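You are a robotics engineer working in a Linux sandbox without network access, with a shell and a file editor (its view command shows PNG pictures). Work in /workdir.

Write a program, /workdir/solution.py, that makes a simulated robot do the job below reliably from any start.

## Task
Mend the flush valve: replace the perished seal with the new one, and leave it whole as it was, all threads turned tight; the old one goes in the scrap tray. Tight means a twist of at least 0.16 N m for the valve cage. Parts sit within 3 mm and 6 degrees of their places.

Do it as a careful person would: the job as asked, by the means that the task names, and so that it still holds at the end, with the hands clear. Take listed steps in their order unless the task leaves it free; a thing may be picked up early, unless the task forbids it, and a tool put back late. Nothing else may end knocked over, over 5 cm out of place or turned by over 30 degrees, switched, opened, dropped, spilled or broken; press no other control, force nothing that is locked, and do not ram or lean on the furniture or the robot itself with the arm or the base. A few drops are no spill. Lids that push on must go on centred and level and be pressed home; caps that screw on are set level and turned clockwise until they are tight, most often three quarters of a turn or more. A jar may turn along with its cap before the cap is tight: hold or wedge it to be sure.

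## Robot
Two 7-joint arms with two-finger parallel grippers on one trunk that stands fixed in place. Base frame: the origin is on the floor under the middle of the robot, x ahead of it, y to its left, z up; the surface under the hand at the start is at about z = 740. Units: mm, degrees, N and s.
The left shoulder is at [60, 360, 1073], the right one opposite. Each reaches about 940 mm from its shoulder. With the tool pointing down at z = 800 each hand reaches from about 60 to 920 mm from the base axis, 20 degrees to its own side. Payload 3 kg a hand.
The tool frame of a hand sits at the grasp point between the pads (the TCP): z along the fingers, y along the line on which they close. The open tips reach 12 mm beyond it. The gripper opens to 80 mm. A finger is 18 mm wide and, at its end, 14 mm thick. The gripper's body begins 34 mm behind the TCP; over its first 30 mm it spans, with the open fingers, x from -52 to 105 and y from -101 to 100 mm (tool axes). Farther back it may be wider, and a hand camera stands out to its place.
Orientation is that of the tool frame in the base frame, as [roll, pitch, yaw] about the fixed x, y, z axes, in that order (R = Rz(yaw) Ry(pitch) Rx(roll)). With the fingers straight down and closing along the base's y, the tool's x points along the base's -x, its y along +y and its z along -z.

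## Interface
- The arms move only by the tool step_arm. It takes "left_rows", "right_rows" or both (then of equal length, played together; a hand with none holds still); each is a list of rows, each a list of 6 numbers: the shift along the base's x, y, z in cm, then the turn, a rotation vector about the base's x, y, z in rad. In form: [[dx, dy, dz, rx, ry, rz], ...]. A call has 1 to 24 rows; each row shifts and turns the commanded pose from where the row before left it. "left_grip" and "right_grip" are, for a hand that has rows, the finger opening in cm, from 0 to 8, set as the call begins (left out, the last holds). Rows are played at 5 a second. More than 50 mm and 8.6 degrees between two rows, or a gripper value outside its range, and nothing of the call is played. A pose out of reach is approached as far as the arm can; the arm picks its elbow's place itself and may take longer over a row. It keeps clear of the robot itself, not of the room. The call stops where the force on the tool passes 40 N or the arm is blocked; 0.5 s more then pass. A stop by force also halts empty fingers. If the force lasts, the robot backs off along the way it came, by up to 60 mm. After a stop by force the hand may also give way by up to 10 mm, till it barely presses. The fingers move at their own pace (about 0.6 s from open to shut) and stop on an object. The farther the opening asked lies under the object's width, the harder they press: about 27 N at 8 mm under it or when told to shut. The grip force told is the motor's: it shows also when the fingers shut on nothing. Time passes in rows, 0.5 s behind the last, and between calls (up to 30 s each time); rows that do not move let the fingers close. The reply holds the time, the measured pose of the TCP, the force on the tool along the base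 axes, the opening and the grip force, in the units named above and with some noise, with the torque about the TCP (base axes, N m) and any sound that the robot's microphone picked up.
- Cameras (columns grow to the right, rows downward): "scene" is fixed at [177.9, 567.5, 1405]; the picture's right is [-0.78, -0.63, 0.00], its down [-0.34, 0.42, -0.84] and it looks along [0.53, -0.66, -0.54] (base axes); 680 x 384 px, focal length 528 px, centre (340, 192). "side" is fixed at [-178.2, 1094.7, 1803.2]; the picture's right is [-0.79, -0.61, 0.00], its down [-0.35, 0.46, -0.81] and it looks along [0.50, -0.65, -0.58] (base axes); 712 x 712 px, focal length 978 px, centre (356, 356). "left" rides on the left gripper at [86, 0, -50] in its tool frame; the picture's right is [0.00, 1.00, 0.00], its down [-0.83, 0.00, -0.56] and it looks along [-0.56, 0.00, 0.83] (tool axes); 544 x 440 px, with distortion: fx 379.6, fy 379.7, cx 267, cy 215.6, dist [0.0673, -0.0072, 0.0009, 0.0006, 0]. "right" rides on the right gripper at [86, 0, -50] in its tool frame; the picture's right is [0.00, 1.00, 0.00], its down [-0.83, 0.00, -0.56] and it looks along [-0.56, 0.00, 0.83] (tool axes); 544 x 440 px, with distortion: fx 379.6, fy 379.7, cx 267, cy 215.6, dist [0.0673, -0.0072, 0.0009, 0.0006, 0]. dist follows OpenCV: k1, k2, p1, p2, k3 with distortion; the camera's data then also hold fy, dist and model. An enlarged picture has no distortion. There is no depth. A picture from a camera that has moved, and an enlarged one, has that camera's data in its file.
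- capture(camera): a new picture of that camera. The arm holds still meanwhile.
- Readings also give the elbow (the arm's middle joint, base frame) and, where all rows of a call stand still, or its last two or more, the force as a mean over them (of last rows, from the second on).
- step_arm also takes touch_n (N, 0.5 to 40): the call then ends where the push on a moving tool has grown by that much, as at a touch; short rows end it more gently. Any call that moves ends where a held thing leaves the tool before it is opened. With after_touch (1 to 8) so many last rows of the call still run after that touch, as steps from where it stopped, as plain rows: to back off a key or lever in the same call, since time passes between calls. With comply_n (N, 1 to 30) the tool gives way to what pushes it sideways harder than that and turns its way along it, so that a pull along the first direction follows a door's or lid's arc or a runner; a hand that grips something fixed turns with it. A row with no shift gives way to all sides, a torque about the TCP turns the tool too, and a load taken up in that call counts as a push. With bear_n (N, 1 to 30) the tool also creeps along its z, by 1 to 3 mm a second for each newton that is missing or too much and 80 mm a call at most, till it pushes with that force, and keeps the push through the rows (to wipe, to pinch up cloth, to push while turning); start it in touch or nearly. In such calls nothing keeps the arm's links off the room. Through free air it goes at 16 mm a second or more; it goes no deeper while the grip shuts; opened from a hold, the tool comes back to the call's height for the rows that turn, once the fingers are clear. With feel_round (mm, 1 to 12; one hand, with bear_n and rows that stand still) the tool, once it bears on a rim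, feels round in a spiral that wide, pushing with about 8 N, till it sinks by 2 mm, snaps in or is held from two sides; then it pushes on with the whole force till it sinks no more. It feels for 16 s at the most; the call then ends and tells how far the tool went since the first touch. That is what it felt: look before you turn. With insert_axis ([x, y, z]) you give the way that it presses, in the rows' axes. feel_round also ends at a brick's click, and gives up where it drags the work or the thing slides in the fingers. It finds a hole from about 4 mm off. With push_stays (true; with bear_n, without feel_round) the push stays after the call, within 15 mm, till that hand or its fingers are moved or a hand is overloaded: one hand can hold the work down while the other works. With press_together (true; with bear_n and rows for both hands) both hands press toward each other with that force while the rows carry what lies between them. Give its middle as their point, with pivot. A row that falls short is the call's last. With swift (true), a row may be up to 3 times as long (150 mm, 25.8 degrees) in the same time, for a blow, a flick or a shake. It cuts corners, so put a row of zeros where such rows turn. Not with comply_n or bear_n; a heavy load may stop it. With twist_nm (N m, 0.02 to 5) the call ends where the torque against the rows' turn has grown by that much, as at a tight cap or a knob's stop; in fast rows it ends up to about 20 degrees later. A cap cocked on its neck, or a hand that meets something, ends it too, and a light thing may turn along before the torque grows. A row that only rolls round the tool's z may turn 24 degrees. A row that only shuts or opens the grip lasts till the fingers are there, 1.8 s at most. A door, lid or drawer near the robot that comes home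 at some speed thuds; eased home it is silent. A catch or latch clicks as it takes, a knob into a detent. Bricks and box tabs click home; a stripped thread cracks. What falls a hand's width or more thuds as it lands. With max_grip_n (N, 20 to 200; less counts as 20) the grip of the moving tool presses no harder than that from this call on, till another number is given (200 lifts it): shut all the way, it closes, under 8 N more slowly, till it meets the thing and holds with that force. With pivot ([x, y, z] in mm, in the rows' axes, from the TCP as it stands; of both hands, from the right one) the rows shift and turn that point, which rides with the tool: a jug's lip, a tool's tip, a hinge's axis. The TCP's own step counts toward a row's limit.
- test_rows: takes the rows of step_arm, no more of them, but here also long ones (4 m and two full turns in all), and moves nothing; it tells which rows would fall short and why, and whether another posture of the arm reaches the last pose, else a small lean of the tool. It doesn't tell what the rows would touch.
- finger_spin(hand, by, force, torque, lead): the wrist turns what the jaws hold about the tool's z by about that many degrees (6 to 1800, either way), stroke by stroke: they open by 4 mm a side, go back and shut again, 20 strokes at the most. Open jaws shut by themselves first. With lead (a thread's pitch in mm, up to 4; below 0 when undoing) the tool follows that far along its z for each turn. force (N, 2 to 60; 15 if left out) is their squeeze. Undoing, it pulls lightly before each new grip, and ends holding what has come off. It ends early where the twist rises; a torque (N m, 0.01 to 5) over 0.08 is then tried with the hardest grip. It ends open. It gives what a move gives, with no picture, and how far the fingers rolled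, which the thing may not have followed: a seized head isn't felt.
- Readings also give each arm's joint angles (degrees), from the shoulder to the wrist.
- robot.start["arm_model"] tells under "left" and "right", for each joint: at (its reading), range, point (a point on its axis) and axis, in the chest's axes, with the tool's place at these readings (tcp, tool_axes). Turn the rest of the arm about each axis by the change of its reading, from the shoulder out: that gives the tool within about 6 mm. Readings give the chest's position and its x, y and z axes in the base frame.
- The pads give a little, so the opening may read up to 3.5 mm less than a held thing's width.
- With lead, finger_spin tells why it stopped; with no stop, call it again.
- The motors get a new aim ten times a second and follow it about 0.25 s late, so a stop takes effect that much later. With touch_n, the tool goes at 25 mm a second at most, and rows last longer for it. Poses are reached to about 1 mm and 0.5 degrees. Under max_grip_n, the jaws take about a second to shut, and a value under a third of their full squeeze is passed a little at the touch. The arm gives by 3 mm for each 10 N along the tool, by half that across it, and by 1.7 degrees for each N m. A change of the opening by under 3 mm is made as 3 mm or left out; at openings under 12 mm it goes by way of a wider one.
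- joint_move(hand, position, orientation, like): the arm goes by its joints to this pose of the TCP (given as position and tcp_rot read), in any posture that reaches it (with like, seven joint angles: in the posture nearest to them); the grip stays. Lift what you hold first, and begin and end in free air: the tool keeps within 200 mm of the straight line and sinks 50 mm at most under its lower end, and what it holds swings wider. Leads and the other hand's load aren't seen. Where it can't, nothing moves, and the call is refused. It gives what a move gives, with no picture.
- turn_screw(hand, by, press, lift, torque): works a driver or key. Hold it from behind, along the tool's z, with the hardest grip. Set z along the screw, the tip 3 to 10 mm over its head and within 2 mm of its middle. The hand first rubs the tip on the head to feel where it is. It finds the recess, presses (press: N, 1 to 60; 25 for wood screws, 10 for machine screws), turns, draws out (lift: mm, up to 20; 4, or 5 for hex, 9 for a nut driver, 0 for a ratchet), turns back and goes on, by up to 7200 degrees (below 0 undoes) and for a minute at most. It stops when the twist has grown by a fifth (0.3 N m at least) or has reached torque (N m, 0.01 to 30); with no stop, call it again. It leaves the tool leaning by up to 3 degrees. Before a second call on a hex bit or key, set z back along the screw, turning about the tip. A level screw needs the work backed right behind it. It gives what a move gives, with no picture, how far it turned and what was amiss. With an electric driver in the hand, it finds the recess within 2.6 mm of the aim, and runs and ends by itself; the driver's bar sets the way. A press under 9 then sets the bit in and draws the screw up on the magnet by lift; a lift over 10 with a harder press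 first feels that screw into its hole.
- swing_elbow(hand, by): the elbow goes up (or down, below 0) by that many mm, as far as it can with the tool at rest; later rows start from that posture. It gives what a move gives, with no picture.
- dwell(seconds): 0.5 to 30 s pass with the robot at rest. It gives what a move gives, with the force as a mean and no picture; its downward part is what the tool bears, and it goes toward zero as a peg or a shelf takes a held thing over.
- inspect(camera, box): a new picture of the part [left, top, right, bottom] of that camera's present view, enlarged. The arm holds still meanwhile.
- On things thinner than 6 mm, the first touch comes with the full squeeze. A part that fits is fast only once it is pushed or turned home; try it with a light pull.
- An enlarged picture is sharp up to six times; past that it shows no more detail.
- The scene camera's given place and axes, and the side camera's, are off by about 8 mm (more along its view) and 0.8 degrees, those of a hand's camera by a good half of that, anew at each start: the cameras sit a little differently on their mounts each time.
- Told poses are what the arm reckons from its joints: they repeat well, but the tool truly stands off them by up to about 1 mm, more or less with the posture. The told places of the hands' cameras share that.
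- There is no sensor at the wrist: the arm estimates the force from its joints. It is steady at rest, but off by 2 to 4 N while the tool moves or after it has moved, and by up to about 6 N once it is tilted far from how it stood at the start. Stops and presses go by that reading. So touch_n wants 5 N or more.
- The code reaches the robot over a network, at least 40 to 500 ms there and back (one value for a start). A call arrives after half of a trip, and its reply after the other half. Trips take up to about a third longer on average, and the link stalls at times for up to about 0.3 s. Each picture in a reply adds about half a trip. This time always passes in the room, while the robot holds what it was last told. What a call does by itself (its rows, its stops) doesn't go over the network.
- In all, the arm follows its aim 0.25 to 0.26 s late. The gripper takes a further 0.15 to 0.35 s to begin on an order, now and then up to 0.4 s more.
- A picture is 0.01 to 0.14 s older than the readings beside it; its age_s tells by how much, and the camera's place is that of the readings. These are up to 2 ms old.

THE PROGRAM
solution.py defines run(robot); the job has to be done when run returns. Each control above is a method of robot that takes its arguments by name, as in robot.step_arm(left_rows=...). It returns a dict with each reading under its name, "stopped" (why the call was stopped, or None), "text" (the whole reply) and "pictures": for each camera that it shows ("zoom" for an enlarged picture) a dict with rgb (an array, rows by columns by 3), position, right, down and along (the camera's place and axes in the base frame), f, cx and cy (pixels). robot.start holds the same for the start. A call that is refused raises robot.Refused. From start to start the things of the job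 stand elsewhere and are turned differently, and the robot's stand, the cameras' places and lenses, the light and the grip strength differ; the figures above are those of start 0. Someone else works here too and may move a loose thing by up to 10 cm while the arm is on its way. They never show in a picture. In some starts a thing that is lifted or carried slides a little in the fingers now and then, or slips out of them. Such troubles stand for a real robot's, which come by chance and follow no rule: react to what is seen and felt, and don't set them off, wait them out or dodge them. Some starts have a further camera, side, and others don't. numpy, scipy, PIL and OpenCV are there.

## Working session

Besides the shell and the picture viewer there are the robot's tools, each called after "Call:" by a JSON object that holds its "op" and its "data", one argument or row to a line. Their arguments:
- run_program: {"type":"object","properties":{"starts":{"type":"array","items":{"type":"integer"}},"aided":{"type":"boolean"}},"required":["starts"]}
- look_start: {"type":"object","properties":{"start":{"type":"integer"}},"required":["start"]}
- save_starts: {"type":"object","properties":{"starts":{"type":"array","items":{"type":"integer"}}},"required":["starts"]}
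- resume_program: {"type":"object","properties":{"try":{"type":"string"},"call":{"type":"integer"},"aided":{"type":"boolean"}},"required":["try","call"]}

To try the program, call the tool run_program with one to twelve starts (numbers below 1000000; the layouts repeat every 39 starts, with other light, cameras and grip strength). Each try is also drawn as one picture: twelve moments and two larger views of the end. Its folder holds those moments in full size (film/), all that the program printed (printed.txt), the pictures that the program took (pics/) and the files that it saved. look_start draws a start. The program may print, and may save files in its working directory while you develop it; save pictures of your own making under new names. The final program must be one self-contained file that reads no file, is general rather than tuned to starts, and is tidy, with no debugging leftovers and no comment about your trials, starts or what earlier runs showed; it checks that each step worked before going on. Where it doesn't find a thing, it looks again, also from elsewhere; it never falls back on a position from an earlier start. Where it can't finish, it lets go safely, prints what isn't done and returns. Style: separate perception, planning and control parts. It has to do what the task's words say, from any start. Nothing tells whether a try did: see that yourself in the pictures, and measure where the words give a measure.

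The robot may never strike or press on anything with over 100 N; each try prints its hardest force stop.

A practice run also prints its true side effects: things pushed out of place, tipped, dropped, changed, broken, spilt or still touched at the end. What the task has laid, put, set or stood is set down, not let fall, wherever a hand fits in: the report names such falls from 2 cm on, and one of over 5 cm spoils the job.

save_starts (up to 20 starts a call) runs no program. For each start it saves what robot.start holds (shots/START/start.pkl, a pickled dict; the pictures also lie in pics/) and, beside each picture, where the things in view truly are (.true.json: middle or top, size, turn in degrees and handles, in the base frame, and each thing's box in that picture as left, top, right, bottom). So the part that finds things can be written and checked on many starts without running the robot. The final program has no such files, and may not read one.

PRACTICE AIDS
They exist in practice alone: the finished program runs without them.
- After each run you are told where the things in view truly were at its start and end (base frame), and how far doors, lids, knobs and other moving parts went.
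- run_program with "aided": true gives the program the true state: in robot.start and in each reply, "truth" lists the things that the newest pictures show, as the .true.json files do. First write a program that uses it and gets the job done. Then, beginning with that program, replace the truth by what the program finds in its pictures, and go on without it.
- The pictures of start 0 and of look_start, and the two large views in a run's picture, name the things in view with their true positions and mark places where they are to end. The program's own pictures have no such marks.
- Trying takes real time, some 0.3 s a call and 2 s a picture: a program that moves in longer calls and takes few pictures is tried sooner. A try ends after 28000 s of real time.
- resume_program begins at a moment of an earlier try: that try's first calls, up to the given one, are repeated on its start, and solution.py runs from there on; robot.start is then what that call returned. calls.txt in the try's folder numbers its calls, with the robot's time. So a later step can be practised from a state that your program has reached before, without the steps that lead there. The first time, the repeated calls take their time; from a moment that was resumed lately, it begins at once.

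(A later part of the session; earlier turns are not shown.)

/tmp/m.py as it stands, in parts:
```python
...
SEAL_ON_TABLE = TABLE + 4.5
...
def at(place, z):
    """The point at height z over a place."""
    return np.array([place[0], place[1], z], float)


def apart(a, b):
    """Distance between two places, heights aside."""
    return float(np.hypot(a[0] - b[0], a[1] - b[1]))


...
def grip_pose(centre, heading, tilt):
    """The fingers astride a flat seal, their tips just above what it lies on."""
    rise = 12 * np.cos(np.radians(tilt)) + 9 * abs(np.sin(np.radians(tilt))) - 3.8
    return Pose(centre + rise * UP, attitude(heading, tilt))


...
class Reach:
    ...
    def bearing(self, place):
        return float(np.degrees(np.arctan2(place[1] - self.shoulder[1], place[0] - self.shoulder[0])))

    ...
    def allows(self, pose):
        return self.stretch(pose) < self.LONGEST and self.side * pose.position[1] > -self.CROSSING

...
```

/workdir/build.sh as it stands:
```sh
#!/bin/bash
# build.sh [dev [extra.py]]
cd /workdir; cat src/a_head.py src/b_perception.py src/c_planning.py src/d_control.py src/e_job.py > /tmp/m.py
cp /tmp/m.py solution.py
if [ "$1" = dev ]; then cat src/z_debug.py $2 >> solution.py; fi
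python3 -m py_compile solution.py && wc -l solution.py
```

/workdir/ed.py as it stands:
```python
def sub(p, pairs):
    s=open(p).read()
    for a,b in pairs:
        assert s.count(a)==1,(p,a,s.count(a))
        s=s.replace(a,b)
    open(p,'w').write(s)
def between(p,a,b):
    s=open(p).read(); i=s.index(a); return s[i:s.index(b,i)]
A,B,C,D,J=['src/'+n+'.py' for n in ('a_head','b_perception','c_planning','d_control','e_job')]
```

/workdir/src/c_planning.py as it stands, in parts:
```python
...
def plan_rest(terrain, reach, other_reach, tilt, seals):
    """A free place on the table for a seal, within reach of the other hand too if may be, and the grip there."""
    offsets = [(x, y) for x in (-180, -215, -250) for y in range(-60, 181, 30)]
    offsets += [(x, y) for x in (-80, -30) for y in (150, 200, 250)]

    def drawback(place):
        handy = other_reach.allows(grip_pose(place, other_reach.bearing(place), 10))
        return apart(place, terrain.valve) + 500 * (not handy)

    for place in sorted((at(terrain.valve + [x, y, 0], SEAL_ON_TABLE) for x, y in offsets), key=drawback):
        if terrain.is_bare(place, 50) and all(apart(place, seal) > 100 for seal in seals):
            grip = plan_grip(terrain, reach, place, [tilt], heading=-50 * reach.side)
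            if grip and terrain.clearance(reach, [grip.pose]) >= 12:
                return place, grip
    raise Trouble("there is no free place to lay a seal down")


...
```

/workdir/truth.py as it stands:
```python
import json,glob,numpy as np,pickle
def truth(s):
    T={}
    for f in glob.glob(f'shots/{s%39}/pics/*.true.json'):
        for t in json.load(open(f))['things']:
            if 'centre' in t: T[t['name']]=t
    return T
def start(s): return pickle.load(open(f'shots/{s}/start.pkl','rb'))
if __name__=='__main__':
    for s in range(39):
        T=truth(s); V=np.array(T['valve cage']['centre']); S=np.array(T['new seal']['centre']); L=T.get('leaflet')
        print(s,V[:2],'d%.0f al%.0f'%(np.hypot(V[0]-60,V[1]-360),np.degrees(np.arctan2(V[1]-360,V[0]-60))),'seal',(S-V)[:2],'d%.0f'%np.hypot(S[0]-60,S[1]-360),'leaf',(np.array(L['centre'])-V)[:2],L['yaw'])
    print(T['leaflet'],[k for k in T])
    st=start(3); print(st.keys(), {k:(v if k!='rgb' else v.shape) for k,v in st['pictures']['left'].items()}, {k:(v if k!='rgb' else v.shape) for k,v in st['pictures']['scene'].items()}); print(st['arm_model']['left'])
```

```bash
cd /workdir && cat src/d_control.py
```

```text
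# -------------------------------------------------------------------- control

STILL = np.zeros(6)

# Joint angles that pick the arm's posture, with the tool down and with it level.
POSTURES = {("left", "down"): [0, 20, 0, 100, 0, 60, 0], ("left", "level"): [-15, 40, 40, 110, 115, 50, 10],
            ("right", "down"): [0, 0, 0, 110, 0, 70, 10], ("right", "level"): [60, 15, -18, 125, -125, 60, -28]}


class Link:
    """The robot with its latest readings."""

    def __init__(self, robot):
        self.robot, self.readings = robot, robot.start

    def call(self, name, **arguments):
        try:
            reply = getattr(self.robot, name)(**arguments)
        except self.robot.Refused as refusal:
            raise Trouble(f"{name} was refused: {refusal}") from refusal
        self.readings = {**self.readings, **reply}
        return reply


class Arm:
    """One arm with its hand and its camera."""

    def __init__(self, link, side):
        self.link, self.side = link, side
        self.model = link.readings["arm_model"][side]
        self.reach = Reach(np.add(link.readings["chest position"], self.model["point"][0]))
        self.gains, self.mount = white_balance(link.readings["pictures"][side]), np.zeros(6)

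    def read(self, name):
        return np.array(self.link.readings[f"{self.side}_{name}"], float)

    @property
    def pose(self):
        return Pose(self.read("position"), Rotation.from_euler("xyz", self.read("tcp_rot"), degrees=True))

    @property
    def width(self):
        return float(self.read("width"))

    @property
    def closing_line(self):
        return self.pose.rotation.apply([0, 1, 0])

    def look(self):
        """A picture from the hand's camera, once the arm has settled."""
        self.link.call("dwell", seconds=0.5)
        return View(self.link.call("capture", camera=self.side)["pictures"][self.side], self.gains, self.mount)

    def way_to(self, goal):
        """Shift and rotation vector from the present pose to another, the way round that the wrist allows."""
        now = self.pose
        turn = (goal.rotation * now.rotation.inv()).as_rotvec()
        wrist_axis = now.rotation.apply(np.dot(self.model["tool_axes"], self.model["axis"][-1]))
        lowest, highest = self.model["range"][-1]
        wrist_angle = self.read("joint angles")[-1] + np.degrees(turn @ wrist_axis)
        if np.linalg.norm(turn) > 1.5 and not lowest < wrist_angle < highest:
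            turn *= 1 - 2 * np.pi / np.linalg.norm(turn)
        return np.r_[goal.position - now.position, turn]

    def play(self, rows, opening=None, **guards):
        """Play rows of shifts and rotation vectors; returns why they were stopped, or None."""
        arguments = {f"{self.side}_rows": (np.array(rows) / [10, 10, 10, 1, 1, 1]).tolist(), **guards}
        if opening is not None:
            arguments[f"{self.side}_grip"] = opening / 10
        return self.link.call("step_arm", **arguments)["stopped"]

    def grip(self, opening, most=200):
        self.play([STILL], opening, max_grip_n=most)

    def feels_seal(self):
        """Whether a squeezed seal pushes back on the fingers."""
        self.link.call("dwell", seconds=0.5)
        return self.width > SEAL_SQUEEZE - 6 and self.read("grasp_force") > 2

    def move(self, goal, opening=None, step=40.0, **guards):
        """Set out straight for a pose; returns why the hand was stopped, or None."""
        way = self.way_to(goal)
        count = int(max(np.linalg.norm(way[:3]) / step, np.degrees(np.linalg.norm(way[3:])) / 8)) + 1
        for done in range(0, count, 24):
            stop = self.play([way / count] * min(24, count - done), opening, **guards)
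            if stop:
                return stop
        return None

    def go(self, goal, opening=None, step=40.0, within=3.0):
        """Go straight to a pose through free air, and make sure of the arrival."""
        force = self.read("force")
        for _ in range(4):
            stop = self.move(goal, opening, step)
            if stop and "left the tool" not in stop:
                raise Trouble(f"the {self.side} arm was stopped: {stop}")
            way = self.way_to(goal)
            miss, twist = np.linalg.norm(way[:3]), np.degrees(np.linalg.norm(way[3:]))
            if miss <= within and twist < 2 or np.linalg.norm(self.read("force") - force) > 14:
                break
        if miss > max(within, 3) or twist > 4:
            raise Trouble(f"the {self.side} arm falls {miss:.0f} mm short of a pose")

    def rise_to(self, z):
        if self.pose.position[2] < z - 20:
            self.move(raised(self.pose, z - self.pose.position[2]))

    def feel_way(self, goal, touch):
        """Go gently to a pose; tells whether it was reached without meeting anything firm."""
        for _ in range(5):
            before = np.linalg.norm(self.way_to(goal)[:3])
            stop = self.move(goal, step=4, touch_n=touch)
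            left = np.linalg.norm(self.way_to(goal)[:3])
            if not stop or left < 2.5:
                return True
            if before - left < 4 or "limit" in stop:
                break
        return False

    def change_posture(self, goal, posture):
        """Go by the joints to a pose in free air, or to one a little higher, with the tool down or level."""
        with warnings.catch_warnings():
            warnings.simplefilter("ignore")  # a level tool has no unique roll and yaw
            angles = goal.rotation.as_euler("xyz", degrees=True).tolist()
        outward = heading_vector(self.reach.bearing(goal.position))
        for out, up in ((0, 0), (40, 30), (80, 60), (0, 90), (140, 100), (-60, 60)):
            with suppress(Trouble):
                stop = self.link.call("joint_move", hand=self.side, orientation=angles,
                                      position=(goal.position + out * outward + up * UP).tolist(),
                                      like=POSTURES[self.side, posture])["stopped"]
                break
        else:
            raise Trouble(f"the {self.side} arm finds no way to hold its tool {posture}")
        if stop:
            raise Trouble(f"the {self.side} arm was stopped: {stop}")

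    def let_go(self):
        """Set down whatever the hand holds, open it, and take it back and up."""
        if self.width < 58:
            self.move(Pose(at(self.pose.position, TABLE + 14), self.pose.rotation), step=5, touch_n=8)
        self.grip(min(self.width + 14, 80))
        if self.pose.position[2] < OVERHEAD - 40:
            position, rotation = self.pose
            self.move(Pose(position - 90 * rotation.apply(UP), rotation), step=20)
            self.rise_to(OVERHEAD)


class Wrench:
    """The left hand turning the cage from the side, stroke by stroke."""

    STROKE, OPEN = 47.0, 72.0

    def __init__(self, arm, axis):
        self.arm, self.axis = arm, axis
        self.anticlockwise_end = arm.reach.bearing(axis) - 8
        self.clockwise_end = self.anticlockwise_end - self.STROKE
        self.middle = self.clockwise_end + 20
        self.drift = np.zeros(6)
        self.thread = 0.0  # the angle it took to get the cage off

    def pose(self, heading, back=0.0, z=CAGE_GRIP):
        return side_pose(self.axis, heading, z, back)

    def stand_by(self):
        """Come level in front of the cage."""
        self.arm.rise_to(OVERHEAD + 20)
        self.arm.change_posture(self.pose(self.middle, 140, OVERHEAD + 10), "level")
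        self.arm.go(self.pose(self.middle, 90), opening=78, step=30)

    def engage(self, heading):
        self.arm.go(self.pose(self.middle), step=15)
        self.arm.go(self.pose(heading), within=1)
        self.drift = np.zeros(6)

    def withdraw(self):
        self.arm.grip(78)
        self.arm.go(self.pose(self.middle))
        self.arm.go(self.pose(self.middle, 90), step=25)

    def leave(self):
        self.arm.go(self.pose(self.middle, 140, OVERHEAD + 10))
        self.arm.change_posture(rest_pose(self.arm.reach), "down")

    def turning(self, angle, count):
        """Rows that turn by an angle and follow the thread."""
        return [np.array([0, 0, THREAD_PITCH * angle / 360, 0, 0, np.radians(angle)]) / count] * count

    def check_hold(self):
        if abs(self.arm.width - CAGE_WIDTH) > 4:
            raise Trouble("the fingers did not close on the cage")

    def stroke(self, angle):
        """Shut the fingers and turn; returns why the hand was stopped, or None."""
        stop = self.arm.play([STILL] * 4 + self.turning(angle, 7), opening=0)
        self.check_hold()
        return stop

    def rewind(self, heading, lead_in=0.0):
        """Open the fingers and swing back, the last bit the way the next stroke will go.

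        A hand that grips cannot tell where it would stand free, so the place is
        corrected by what was left over after the last swing.
        """
        goal = self.pose(heading)
        way = np.r_[self.drift[:5], self.arm.way_to(goal)[5] - np.radians(lead_in)]
        count = int(abs(np.degrees(way[5])) / 8) + 1
        rows = [STILL] * 4 + [way / count] * count + (self.turning(lead_in, 2) if lead_in else [])
        if self.arm.play(rows, opening=self.OPEN):
            self.arm.go(goal)
        self.drift = self.arm.way_to(goal)

    def comes_up(self):
        """Whether the gripped cage follows a light pull."""
        z = self.arm.pose.position[2]
        self.arm.play([np.r_[2 * UP, 0, 0, 0]] * 2 + [STILL])
        rise = self.arm.pose.position[2] - z
        self.arm.play([np.r_[-2 * UP, 0, 0, 0]] * 2)
        return rise > 3

    def unscrew(self):
        """Turn the cage off its thread and hardly farther, so that it will come tight facing as it did."""
        self.engage(self.clockwise_end)
        self.arm.grip(0)
        self.check_hold()
        first, turned = (self.arm.closing_line[:2], self.arm.pose.position[:2]), 0.0
        for count in range(1, 31):
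            before = self.arm.pose.rotation
            self.stroke(np.clip(abs(THREAD_ANGLE - turned), 6, self.STROKE))
            turned += np.degrees((self.arm.pose.rotation * before.inv()).magnitude())
            if count == 1:
                self.feel_axis(first, (self.arm.closing_line[:2], self.arm.pose.position[:2]))
            if (count >= 8 or self.thread) and self.comes_up():
                self.thread = self.thread or turned
                return
            self.rewind(self.clockwise_end)
        raise Trouble("the cage does not come off its thread")

    def feel_axis(self, *grips):
        """Each grip centres the hand on the cage along its closing line; two give the axis."""
        lines = np.array([line for line, _ in grips])
        if abs(np.linalg.det(lines)) > 0.5:
            felt = np.linalg.solve(lines, [line @ place for line, place in grips])
            if apart(felt, self.axis) < 5:
                self.axis = at(felt, TABLE)

    def twist_held(self):
        """Turn a little more and let go; returns the twist that the cage bore, in N m."""
        self.arm.play(self.turning(-3, 3) + [STILL] * 3)
        loaded = self.arm.read("moment")[2]
        self.arm.play([STILL] * 6, opening=self.OPEN)
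        return loaded - self.arm.read("moment")[2]

    def tighten(self, thread):
        """Screw the cage down, briskly at first and by feel toward the end of its thread."""
        self.engage(self.anticlockwise_end)
        twist = 0.0
        for _ in range(30):
            brisk = thread > 150
            thread -= self.STROKE
            if brisk:
                if self.stroke(-self.STROKE):
                    thread = 0
            else:
                self.arm.grip(0, most=25)  # the fingers slip before the thread is strained
                self.check_hold()
                stop = self.arm.play(self.turning(-self.STROKE, 20), twist_nm=0.5)
                before, twist = twist, self.twist_held() if stop or thread < 10 else 0.0
                if twist > 0.5 or min(before, twist) > 0.3:
                    return
            self.rewind(self.anticlockwise_end, lead_in=0 if thread > 150 else -3)
        raise Trouble("the cage does not come tight")
```

```bash
cd /workdir && cat src/b_perception.py
```

```text
# ----------------------------------------------------------------- perception

def white_balance(picture):
    """Gains for red, green and blue that give the commonest colour, the table's, its usual tint."""
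    log = np.log(cv2.GaussianBlur(np.asarray(picture["rgb"], np.float32), (0, 0), 2) + 8)
    casts = (log - log[..., 1:2] - TABLE_TINT)[..., ::2].reshape(-1, 2)
    edges = np.arange(-0.305, 0.31, 0.01)
    counts = ndimage.gaussian_filter(np.histogram2d(*casts.T, bins=[edges, edges])[0], 3)
    red, blue = edges[list(np.unravel_index(np.argmax(counts), counts.shape))] + 0.005
    return np.exp([-red, 0, -blue]).astype(np.float32)


class View:
    """A picture with its camera; mount is the correction of the camera's told pose."""

    def __init__(self, picture, gains, mount=None):
        self.mount = np.zeros(6) if mount is None else mount
        self.told_position = np.array(picture["position"], float)
        self.told_axes = np.column_stack([picture[k] for k in ("right", "down", "along")])
        self.focal = float(picture["f"])
        self.lens = np.array([[self.focal, 0, picture["cx"]],
                              [0, picture.get("fy", self.focal), picture["cy"]], [0, 0, 1]], float)
        self.distortion = np.array(picture.get("dist", np.zeros(5)), float)
        self.rgb = cv2.GaussianBlur(np.asarray(picture["rgb"], np.float32), (0, 0), 0.8)
        self.glare = self.rgb.min(axis=2) > 240
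        self.rgb *= gains
        self.log = np.log(self.rgb + 8)

    def pose(self, mount=None):
        mount = self.mount if mount is None else mount
        return (self.told_position + self.told_axes @ mount[:3],
                self.told_axes @ Rotation.from_rotvec(mount[3:]).as_matrix())

    def rays(self, pixels):
        """Directions through pixels, in the camera's own frame."""
        if len(pixels) == 0:
            return np.zeros((0, 3))
        pixels = np.asarray(pixels, float).reshape(-1, 1, 2)
        flat = cv2.undistortPoints(pixels, self.lens, self.distortion)[:, 0]
        return np.column_stack([flat, np.ones(len(flat))])

    def places(self, pixels, z):
        """Where the rays through pixels meet the height z."""
        eye, axes = self.pose()
        way = self.rays(pixels) @ axes.T
        return eye + way * ((z - eye[2]) / np.minimum(way[:, 2], -1e-3))[:, None]

    def project(self, points):
        eye, axes = self.pose()
        local = (points - eye) @ axes
        depth = np.maximum(local[..., 2], 0.7 * np.hypot(local[..., 0], local[..., 1]) + 1e-6)
        x, y = local[..., 0] / depth, local[..., 1] / depth
        k1, k2, p1, p2, k3 = self.distortion
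        r2 = x * x + y * y
        gain = 1 + r2 * (k1 + r2 * (k2 + r2 * k3))
        bent = np.stack([x * gain + 2 * p1 * x * y + p2 * (r2 + 2 * x * x),
                         y * gain + p1 * (r2 + 2 * y * y) + 2 * p2 * x * y], -1)
        return bent * np.diag(self.lens)[:2] + self.lens[:2, 2]

    def sample(self, image, points, outside=0.0):
        """The values of an image of this view at a two-dimensional array of points."""
        pixels = self.project(points).astype(np.float32)
        return cv2.remap(image.astype(np.float32), pixels, None, cv2.INTER_LINEAR,
                         borderMode=cv2.BORDER_CONSTANT, borderValue=outside)

    def pixels_per_mm(self, point):
        return self.focal / np.linalg.norm(self.told_position - point)

    def coloured_like(self, ring):
        """Mask of the pixels that have a ring's colour."""
        others = np.delete(self.log, ring.channel, axis=2).max(axis=2)
        return (self.log[..., ring.channel] - others > ring.purity).astype(np.uint8)

    def bare_table(self):
        """Mask of the pixels that have the greenish colour of the table top."""
        red, green, blue = cv2.split(cv2.GaussianBlur(self.log, (0, 0), 1.5))
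        tint = green - red
        greenish = (tint > np.percentile(tint, 75) - 0.085) & (blue - green < 0.12)
        mask = greenish & (green > np.median(green[greenish]) - 0.7) & ~self.glare
        _, labels, stats, _ = cv2.connectedComponentsWithStats(mask.astype(np.uint8))
        return mask & (stats[:, cv2.CC_STAT_AREA] > 3000)[labels]


def grid(centre, half, cell, z):
    """A square of points at height z; the first index runs along x."""
    steps = np.arange(-half, half + cell / 2, cell)
    x, y = np.meshgrid(centre[0] + steps, centre[1] + steps, indexing="ij")
    return np.stack([x, y, np.full_like(x, z)], -1)


def disc(radius):
    return cv2.getStructuringElement(cv2.MORPH_ELLIPSE, (2 * radius + 1, 2 * radius + 1))


def is_free(view, spot, radius):
    """Whether the view shows bare table all round a spot."""
    points = grid(spot, radius, 3.0, TABLE)
    inside = np.linalg.norm(points - at(spot, TABLE), axis=-1) <= radius
    return view.sample(view.bare_table(), points)[inside].mean() > 0.97


def spot_stop_rings(view):
    """Places of the green things that are as wide as the stop ring, the likeliest first."""
    mask = view.coloured_like(STOP_RING)
    count, labels = cv2.connectedComponents(cv2.dilate(mask, disc(3)))
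    found = []
    for label in range(1, count):
        pixels = np.argwhere((labels == label) & (mask > 0))[:, ::-1]
        if len(pixels) < 12:
            continue
        places = view.places(pixels, STOP_RING_HEIGHT)
        middle = places.mean(axis=0)
        across = np.cross(UP, middle - view.pose()[0])
        width = np.ptp(places @ across) / (np.linalg.norm(across) + 1e-9)
        if 31 < width < 52:
            found.append((abs(width - 2 * STOP_RING.outer), middle))
    return [middle for _, middle in sorted(found, key=lambda f: f[0])]


def rank_stop_rings(views):
    """Places of the stop ring as guessed from several views; the best agreed and nearest first."""
    guesses = [guess for view in views for guess in spot_stop_rings(view)]
    ranked = []
    for guess in sorted(guesses, key=lambda g: (-sum(apart(g, o) < 55 for o in guesses), g[0])):
        if all(apart(guess, other) > 55 for other in ranked):
            ranked.append(np.median([o for o in guesses if apart(guess, o) < 55], axis=0))
    return ranked


def spot_seal(view, kind, z, near, within=400.0):
    """Place of the red new seal or the brown old one, lying flat at height z, or None.

    Either is a ring that is warmer in colour than its hole and its surroundings.
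    """
    cell = 2.0
    points = grid(near, within + 44, cell, z + SEAL.height / 2)
    warmth = view.log[..., 0] - (view.log[..., 1] + view.log[..., 2]) / 2
    usual = float(np.median(warmth))
    if kind is OLD:
        warmth[cv2.dilate(view.coloured_like(SEAL), disc(4)) > 0] = usual
    top_view = view.sample(warmth, points, outside=usual)
    x, y, _ = np.moveaxis(grid((0, 0), 42, cell, 0), -1, 0)
    radius, angle = np.hypot(x, y), np.arctan2(y, x)

    def mean_over(region):
        return cv2.filter2D(top_view, -1, (region / region.sum()).astype(np.float32))

    wall = (radius > 20.5) & (radius < 26.5)
    sector = np.floor(angle * 4 / np.pi).astype(int) % 8
    sectors = np.sort([mean_over(wall & (sector == k)) for k in range(8)], axis=0)
    ground = np.maximum(mean_over(radius < 12), mean_over((radius > 35) & (radius < 41)))
    score = sectors[1:5].mean(axis=0) - ground
    score[np.linalg.norm(points[..., :2] - near[:2], axis=-1) > within] = 0
    best = np.unravel_index(np.argmax(score), score.shape)
    if score[best] < kind.warmth:
        return None
    peak = (score > 0.9 * score[best]) & (np.linalg.norm(points - points[best], axis=-1) < 8)
    return at(points[peak].mean(axis=0), z)


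def spot_on_valve(view, kind, valve):
    """Middle of a seal that lies or leans on the pale valve, or None; its apparent size tells how far off it is."""
    mask = view.coloured_like(SEAL)
    if kind is OLD:
        colour = cv2.GaussianBlur(view.log, (0, 0), 1.2)
        plate = np.median(view.sample(colour, grid(valve, 50, 4.0, PLATE[2])), axis=(0, 1))
        red, green, blue = cv2.split(colour - plate)
        brown = (3 * (red - blue) - green > 0.5) & (red > green - 0.05) & (red > blue + 0.03)
        mask = (brown & (cv2.dilate(mask, disc(4)) == 0)).astype(np.uint8)
    mask = cv2.morphologyEx(cv2.morphologyEx(mask, cv2.MORPH_OPEN, disc(3)), cv2.MORPH_CLOSE, disc(8))
    eye, axes = view.pose()
    for contour in cv2.findContours(mask, cv2.RETR_EXTERNAL, cv2.CHAIN_APPROX_SIMPLE)[0]:
        rays = view.rays(cv2.convexHull(contour)) @ axes.T
        rays /= np.linalg.norm(rays, axis=1, keepdims=True)
        spans = np.linalg.norm(rays[:, None] - rays, axis=2)
        moments = cv2.moments(cv2.convexHull(contour))
        if moments["m00"] < 0.25 * (view.focal * spans.max()) ** 2 or moments["m00"] < 500:
            continue
        way = axes @ view.rays([[moments["m10"] / moments["m00"], moments["m01"] / moments["m00"]]])[0]
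        middle = eye + way / np.linalg.norm(way) * 2 * SEAL.outer / spans.max()
        if apart(middle, valve) < 130 and TABLE + 14 < middle[2] < SEAL_ON_SEAT + 15:
            return middle
    return None


def spot_tray(view, near):
    """Middle of the dark scrap tray and the heading of its long sides, or None; it has table all round it."""
    points = grid(near, 400, 2.0, TABLE + 12)
    table = view.bare_table()
    dark = view.log[..., 1] < np.median(view.log[..., 1][table]) - 0.35
    mask = (view.sample(dark & ~table, points) > 0.5).astype(np.uint8)
    mask = cv2.morphologyEx(mask, cv2.MORPH_CLOSE, disc(2))
    trimmed = [cv2.morphologyEx(mask, cv2.MORPH_OPEN, disc(r)) for r in (2, 5)]  # the wider cuts a seal off
    contours = [c for t in trimmed for c in cv2.findContours(t, cv2.RETR_EXTERNAL, cv2.CHAIN_APPROX_SIMPLE)[0]]
    bare, best, most = view.sample(table, points), None, 0.6
    for contour in contours:
        corners = points[contour[:, 0, 1], contour[:, 0, 0], :2].astype(np.float32)
        middle, (length, breadth), heading = cv2.minAreaRect(corners)
        if length < breadth:
            length, breadth, heading = breadth, length, heading + 90
        excess = np.subtract((length, breadth), TRAY_SIZE)
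        if np.all((excess > -10) & (excess < 30)) and cv2.contourArea(corners) > 0.8 * length * breadth:
            inside = cv2.drawContours(np.zeros_like(mask), [contour], 0, 1, cv2.FILLED)
            share = bare[cv2.dilate(inside, disc(10)) > cv2.dilate(inside, disc(4))].mean()
            if share > most:
                best, most = (at(middle, TABLE), heading), share
    return best


class Outline:
    """The edges of a green or red ring in one view, traced near where it is expected."""

    def __init__(self, view, ring, centre, slack, hole=False):
        self.view, self.ring = view, ring
        rim = [centre + heading_vector(a) * (ring.outer + slack) + UP * z * (ring.height + slack) / 2
               for a in range(0, 360, 15) for z in (-1, 1)]
        region = np.zeros(view.log.shape[:2], np.uint8)
        cv2.fillConvexPoly(region, cv2.convexHull(view.project(np.array(rim)).astype(np.int32)), 1)
        mask = cv2.morphologyEx(region * view.coloured_like(ring), cv2.MORPH_OPEN, disc(1))
        contours, family = cv2.findContours(mask, cv2.RETR_CCOMP, cv2.CHAIN_APPROX_NONE)
        self.outer = self.inner = np.zeros((0, 3))
        if not contours:
            return
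        points = np.vstack(contours)[:, 0]
        hull = cv2.convexHull(points)
        on_hull = [cv2.pointPolygonTest(hull, (float(u), float(v)), True) < 1.2 for u, v in points]
        self.outer = self._trace(points[on_hull])
        holes = [c for c, links in zip(contours, family[0])
                 if links[3] >= 0 and cv2.contourArea(c) > 0.05 * cv2.contourArea(hull)]
        if hole and holes:
            self.inner = self._trace(max(holes, key=cv2.contourArea)[:, 0])

    def _trace(self, pixels):
        """Rays through the points near these pixels where the ring's colour has half faded."""
        rows, columns = self.view.log.shape[:2]
        pixels = pixels[np.all((pixels > 5) & (pixels < [columns - 6, rows - 6]), axis=1)]
        colour = 1.5 * self.view.rgb[..., self.ring.channel] - 0.5 * self.view.rgb.sum(axis=2)
        slopes = np.gradient(cv2.GaussianBlur(colour, (0, 0), 1.5))
        outward = -np.column_stack([s[pixels[:, 1], pixels[:, 0]] for s in slopes[::-1]])
        outward /= np.linalg.norm(outward, axis=1, keepdims=True) + 1e-9
        steps = np.arange(-3.375, 5.5, 0.25)
        line = pixels[:, None] + outward[:, None] * steps[:, None]
        profile = ndimage.map_coordinates(colour, [line[..., 1], line[..., 0]], order=1, mode="nearest")
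        inside, outside = profile[:, :4].mean(axis=1)[:, None], profile[:, -4:].mean(axis=1)[:, None]
        share = np.clip((profile - outside) / np.maximum(inside - outside, 1), 0, 1)
        return self.view.rays(pixels + outward * (-3.5 + 0.25 * share.sum(axis=1))[:, None])

    def is_whole(self, centre):
        """Whether enough of the ring shows to measure it."""
        return len(self.outer) > 1.8 * self.ring.outer * self.view.pixels_per_mm(centre)

    def misfit(self, centre, frame=np.eye(3), mount=None, growth=0.0):
        """Distances of the edges from those of a ring at centre; frame maps into the ring's axes."""
        eye, axes = self.view.pose(mount)
        eye = frame @ (eye - centre)

        def cuts(rays, half):
            way = rays @ (frame @ axes).T
            return [eye[:2] + way[:, :2] * ((z - eye[2]) / way[:, 2])[:, None] for z in (half, -half)]

        top, bottom = cuts(self.outer, self.ring.height / 2)
        chord = bottom - top
        share = np.clip(-(top * chord).sum(axis=1) / ((chord * chord).sum(axis=1) + 1e-9), 0, 1)
        errors = np.linalg.norm(top + chord * share[:, None], axis=1) - self.ring.outer - growth
        if len(self.inner):
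            ends = cuts(self.inner, self.ring.height / 2 - self.ring.chamfer)
            errors = np.r_[errors, np.linalg.norm(ends, axis=2).max(axis=0) - self.ring.inner + growth]
        return errors


Fit = namedtuple("Fit", "centre normal error")


def robust_fit(misfits, start, spread):
    """Unknowns, each near zero within its spread, for which several outlines fit best.

    misfits gives the errors of each outline in pixels; stray edges count for less and less.
    """
    def residuals(x, tolerance):
        damped = [np.sign(e) * tolerance * np.sqrt(np.log1p((e / tolerance) ** 2) * 30 / len(e)) for e in misfits(x)]
        return np.concatenate([0.5 * x / spread] + damped)

    for tolerance in (6.0, 2.0, 0.8):
        start = least_squares(residuals, start, x_scale=spread, args=(tolerance,), max_nfev=25).x
    return start


def fit_ring(outline, centre, loose=(10, 10, 0.01), lean=0.01, squeeze=None):
    """Pose of a traced ring, or None where too little of it shows.

    loose and lean are how far its place and its slant may differ from the expected ones;
    squeeze is the direction in which the fingers flatten it, and their opening.
    """
    if not outline.is_whole(centre):
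        return None
    way, width = squeeze or (UP, 2 * outline.ring.outer)
    spread = np.r_[loose, np.radians([lean, lean]), 0.1 if squeeze else 1e-4]

    def errors(x):
        stretch = np.eye(3) + np.outer(way, way) * (2 * outline.ring.outer / width - 1 + x[5])
        return outline.misfit(centre + x[:3], Rotation.from_rotvec([x[3], x[4], 0]).as_matrix().T @ stretch)

    x = robust_fit(lambda x: [errors(x) * outline.view.pixels_per_mm(centre)], np.zeros(6), spread)
    return Fit(centre + x[:3], Rotation.from_rotvec([x[3], x[4], 0]).apply(UP),
               float(np.percentile(np.abs(errors(x)), 70)))


class Landmark:
    """A ring that stood still while one camera saw it from several places."""

    def __init__(self, ring, centre, loose=10.0):
        self.ring, self.outlines = ring, []
        self.centre, self.expected = np.array(centre), np.array(centre)
        self.spread = np.array([loose, loose, 0.5, 0.1])

    def add(self, view, slack):
        """Trace the ring in one more view; tells whether it was there."""
        outline = Outline(view, self.ring, self.centre, slack + 4, hole=self.ring is SEAL)
        fit = fit_ring(outline, self.centre, loose=(10, 10, 3))
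        if fit is None or fit.error > 1.5 or apart(fit.centre, self.centre) > slack:
            return False
        self.outlines.append(outline)
        return True


def calibrate(mount, landmarks):
    """Adjust a camera's mount, and the landmarks' centres, till all its views agree."""
    spread = np.concatenate([[3.5] * 3, np.radians([0.3] * 3)] + [m.spread for m in landmarks])

    def misfits(x):
        return [outline.misfit(mark.expected + own[:3], mount=x[:6], growth=own[3])
                * outline.view.pixels_per_mm(mark.expected)
                for mark, own in zip(landmarks, x[6:].reshape(-1, 4)) for outline in mark.outlines]

    start = np.concatenate([mount] + [np.r_[m.centre - m.expected, 0] for m in landmarks])
    x = robust_fit(misfits, start, spread)
    mount[:] = x[:6]
    for mark, own in zip(landmarks, x[6:].reshape(-1, 4)):
        mark.centre = mark.expected + own[:3]


def locate_stop_ring(view, expected, loose=(0.4, 0.4, 20)):
    """Middle of the stop ring if it stands upright near the expected place, else None."""
    fit = fit_ring(Outline(view, STOP_RING, expected, 16), expected, loose)
    if fit is None or fit.error > 1.5 or np.any(np.abs(fit.centre - expected) > np.add(loose, 3)):
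        return None
    return fit.centre


def is_real_seal(view, place):
    """Whether a red ring has the seal's size and lies on the table; a printed one does not."""
    fit = fit_ring(Outline(view, SEAL, place, 10, hole=True), place, loose=(10, 10, 1))
    return fit is not None and fit.error < 2.0 and apart(fit.centre, place) < 8
```

```bash
cd /workdir && cat > /tmp/e1.py <<'EOF'
from ed import *
sub(C, [('''    offsets = [(x, y) for x in (-180, -215, -250) for y in range(-60, 181, 30)]
    offsets += [(x, y) for x in (-80, -30) for y in (150, 200, 250)]

    def drawback(place):
        handy = other_reach.allows(grip_pose(place, other_reach.bearing(place), 10))
        return apart(place, terrain.valve) + 500 * (not handy)

    for place in sorted((at(terrain.valve + [x, y, 0], SEAL_ON_TABLE) for x, y in offsets), key=drawback):
''', '''    roomy = [*product((-180, -215, -250), range(-60, 181, 30)), *product((-80, -30), (200, 250))]
    cramped = [(-80, 150), (-30, 150)]
    places = [at(terrain.valve + [x, y, 0], SEAL_ON_TABLE) for x, y in sorted(roomy, key=np.linalg.norm) + cramped]
    for place in sorted(places, key=lambda p: not other_reach.allows(grip_pose(p, other_reach.bearing(p), 10))):
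''')])
EOF
PYTHONPATH=/workdir python3 /tmp/e1.py && ./build.sh dev && export OMP_NUM_THREADS=1 OPENBLAS_NUM_THREADS=1 && sed -n 1,30p mock.py && (timeout 560 python3 mock.py 2>&1 | tail -45)
```

```text
1588 solution.py
"""Offline stand-in for the robot: perfect moves, simple renderer, crude contacts. mock.py [-e EVENT] starts..."""
import sys,os,time,io,contextlib,importlib.util
import numpy as np,cv2
from scipy.spatial.transform import Rotation as Ro
from truth import truth,start
from kin import Kin
spec=importlib.util.spec_from_file_location('sol','/workdir/solution.py'); S=importlib.util.module_from_spec(spec); spec.loader.exec_module(S)
U=np.array([0,0,1.])
LEAF={0:(1039,16,-91),12:(1021,110,-89),13:(1068,161,-92),21:(953,150,-88),23:(921,65,-93),24:(940,-26,-90),26:(980,172,-85),29:(1074,23,-77),33:(921,-48,-101),6:(911,233,-96),7:(1047,-21,-87)}
class Refused(Exception): pass
class Mock:
    Refused=Refused
    def __init__(m,s,events=()):
        m.s=s; m.rng=np.random.default_rng(s); st=start(s%39); T=truth(s); m.events=list(events); m.notes=[]
        m.V=np.r_[T['stop ring']['centre'][:2],740.]; m.leaf=T.get('leaflet') or (lambda l:dict(centre=[l[0],l[1],873],yaw=l[2]))(LEAF.get(s%39,(m.V[0]+290,m.V[1]+60,-90)))
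        m.seal={'new':np.r_[T['new seal']['centre'][:2],744.5],'old':m.V+60.5*U}; m.tray=m.V+[-25,-270,0]
        m.thread=0.; m.stack=None; m.t=0; m.n=0; m.moment=0; m.stackslid=0
        m.p={h:np.array(st[h+'_position'],float) for h in('left','right')}; m.R={h:Ro.from_euler('xyz',st[h+'_tcp_rot'],degrees=True) for h in m.p}
        m.w={h:80. for h in m.p}; m.held={h:None for h in m.p}; m.off={}; m.wr={'left':0,'right':0}
        m.kin={h:Kin(st,h) for h in m.p}; m.reach={h:S.Reach(np.add(st['chest position'],st['arm_model'][h]['point'][0])) for h in m.p}
        m.mount={h:np.r_[m.rng.normal(0,[2.5,2.5,4]),np.radians(m.rng.normal(0,.3,3))] for h in m.p}
        m.cam=st['pictures']['left']; K=np.array([[m.cam['f'],0,m.cam['cx']],[0,m.cam['fy'],m.cam['cy']],[0,0,1]])
        px=np.stack(np.meshgrid(np.arange(544.),np.arange(440.)),-1).reshape(-1,1,2); f=cv2.undistortPoints(px,K,np.array(m.cam['dist']))[:,0]
        m.rays=np.c_[f,np.ones(len(f))].astype(np.float32)
        m.start=dict(st); m.start['pictures']=dict(st['pictures'],left=m.render('left'),right=m.render('right'))
    def note(m,x):
        if not m.notes or m.notes[-1][1]!=x: m.notes.append((m.n,x))
    def solids(m):
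        V=m.V; L=[('box',V+[-58,-116,0],V+[58,62,31],(225,215,210)),('cyl',V+23.5*U,34,0,47,(215,208,200)),('cyl',V+28*U,22,0,56,(215,208,200)),('cyl',V+31.5*U,18.5,12,63,(215,208,200)),('cyl',V+[0,-80,73.5],11,0,147,(200,192,185))]
        t=m.tray
0 OK 204c 356s  
1 OK 204c 358s  
2 OK 204c 356s  
3 OK 204c 357s  
4 OK 204c 356s  
5 OK 203c 356s  
6 OK 204c 356s  
7 OK 203c 355s  
8 OK 204c 357s  
9 OK 204c 355s  
10 OK 204c 357s  
11 OK 204c 356s  
12 OK 204c 358s  
13 OK 204c 358s  
14 OK 204c 358s  
15 OK 204c 357s  
16 OK 204c 357s  
17 OK 203c 357s  
18 OK 204c 357s  
19 OK 204c 357s  
20 OK 204c 358s  
21 OK 204c 360s  
22 OK 204c 358s  
23 OK 206c 359s  
24 OK 204c 354s  
25 OK 204c 357s  
26 OK 204c 357s  
27 OK 204c 356s  
28 OK 204c 357s  
29 OK 203c 355s  
30 OK 204c 358s  
31 OK 204c 355s  
32 OK 204c 357s  
33 OK 204c 356s  
34 OK 204c 357s  
35 OK 204c 357s  
36 OK 204c 357s  
37 OK 204c 357s  
38 OK 204c 357s  
```

```bash
cd /workdir && ./build.sh && awk 'length>120' solution.py | wc -l && grep -nE "truth|open\(|debug|log\.txt|pickle" solution.py; python3 -m pyflakes solution.py 2>&1 | head; rm -rf src_040 && cp -r src src_040
```

```text
1533 solution.py
0
python3.13: No module named pyflakes
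```

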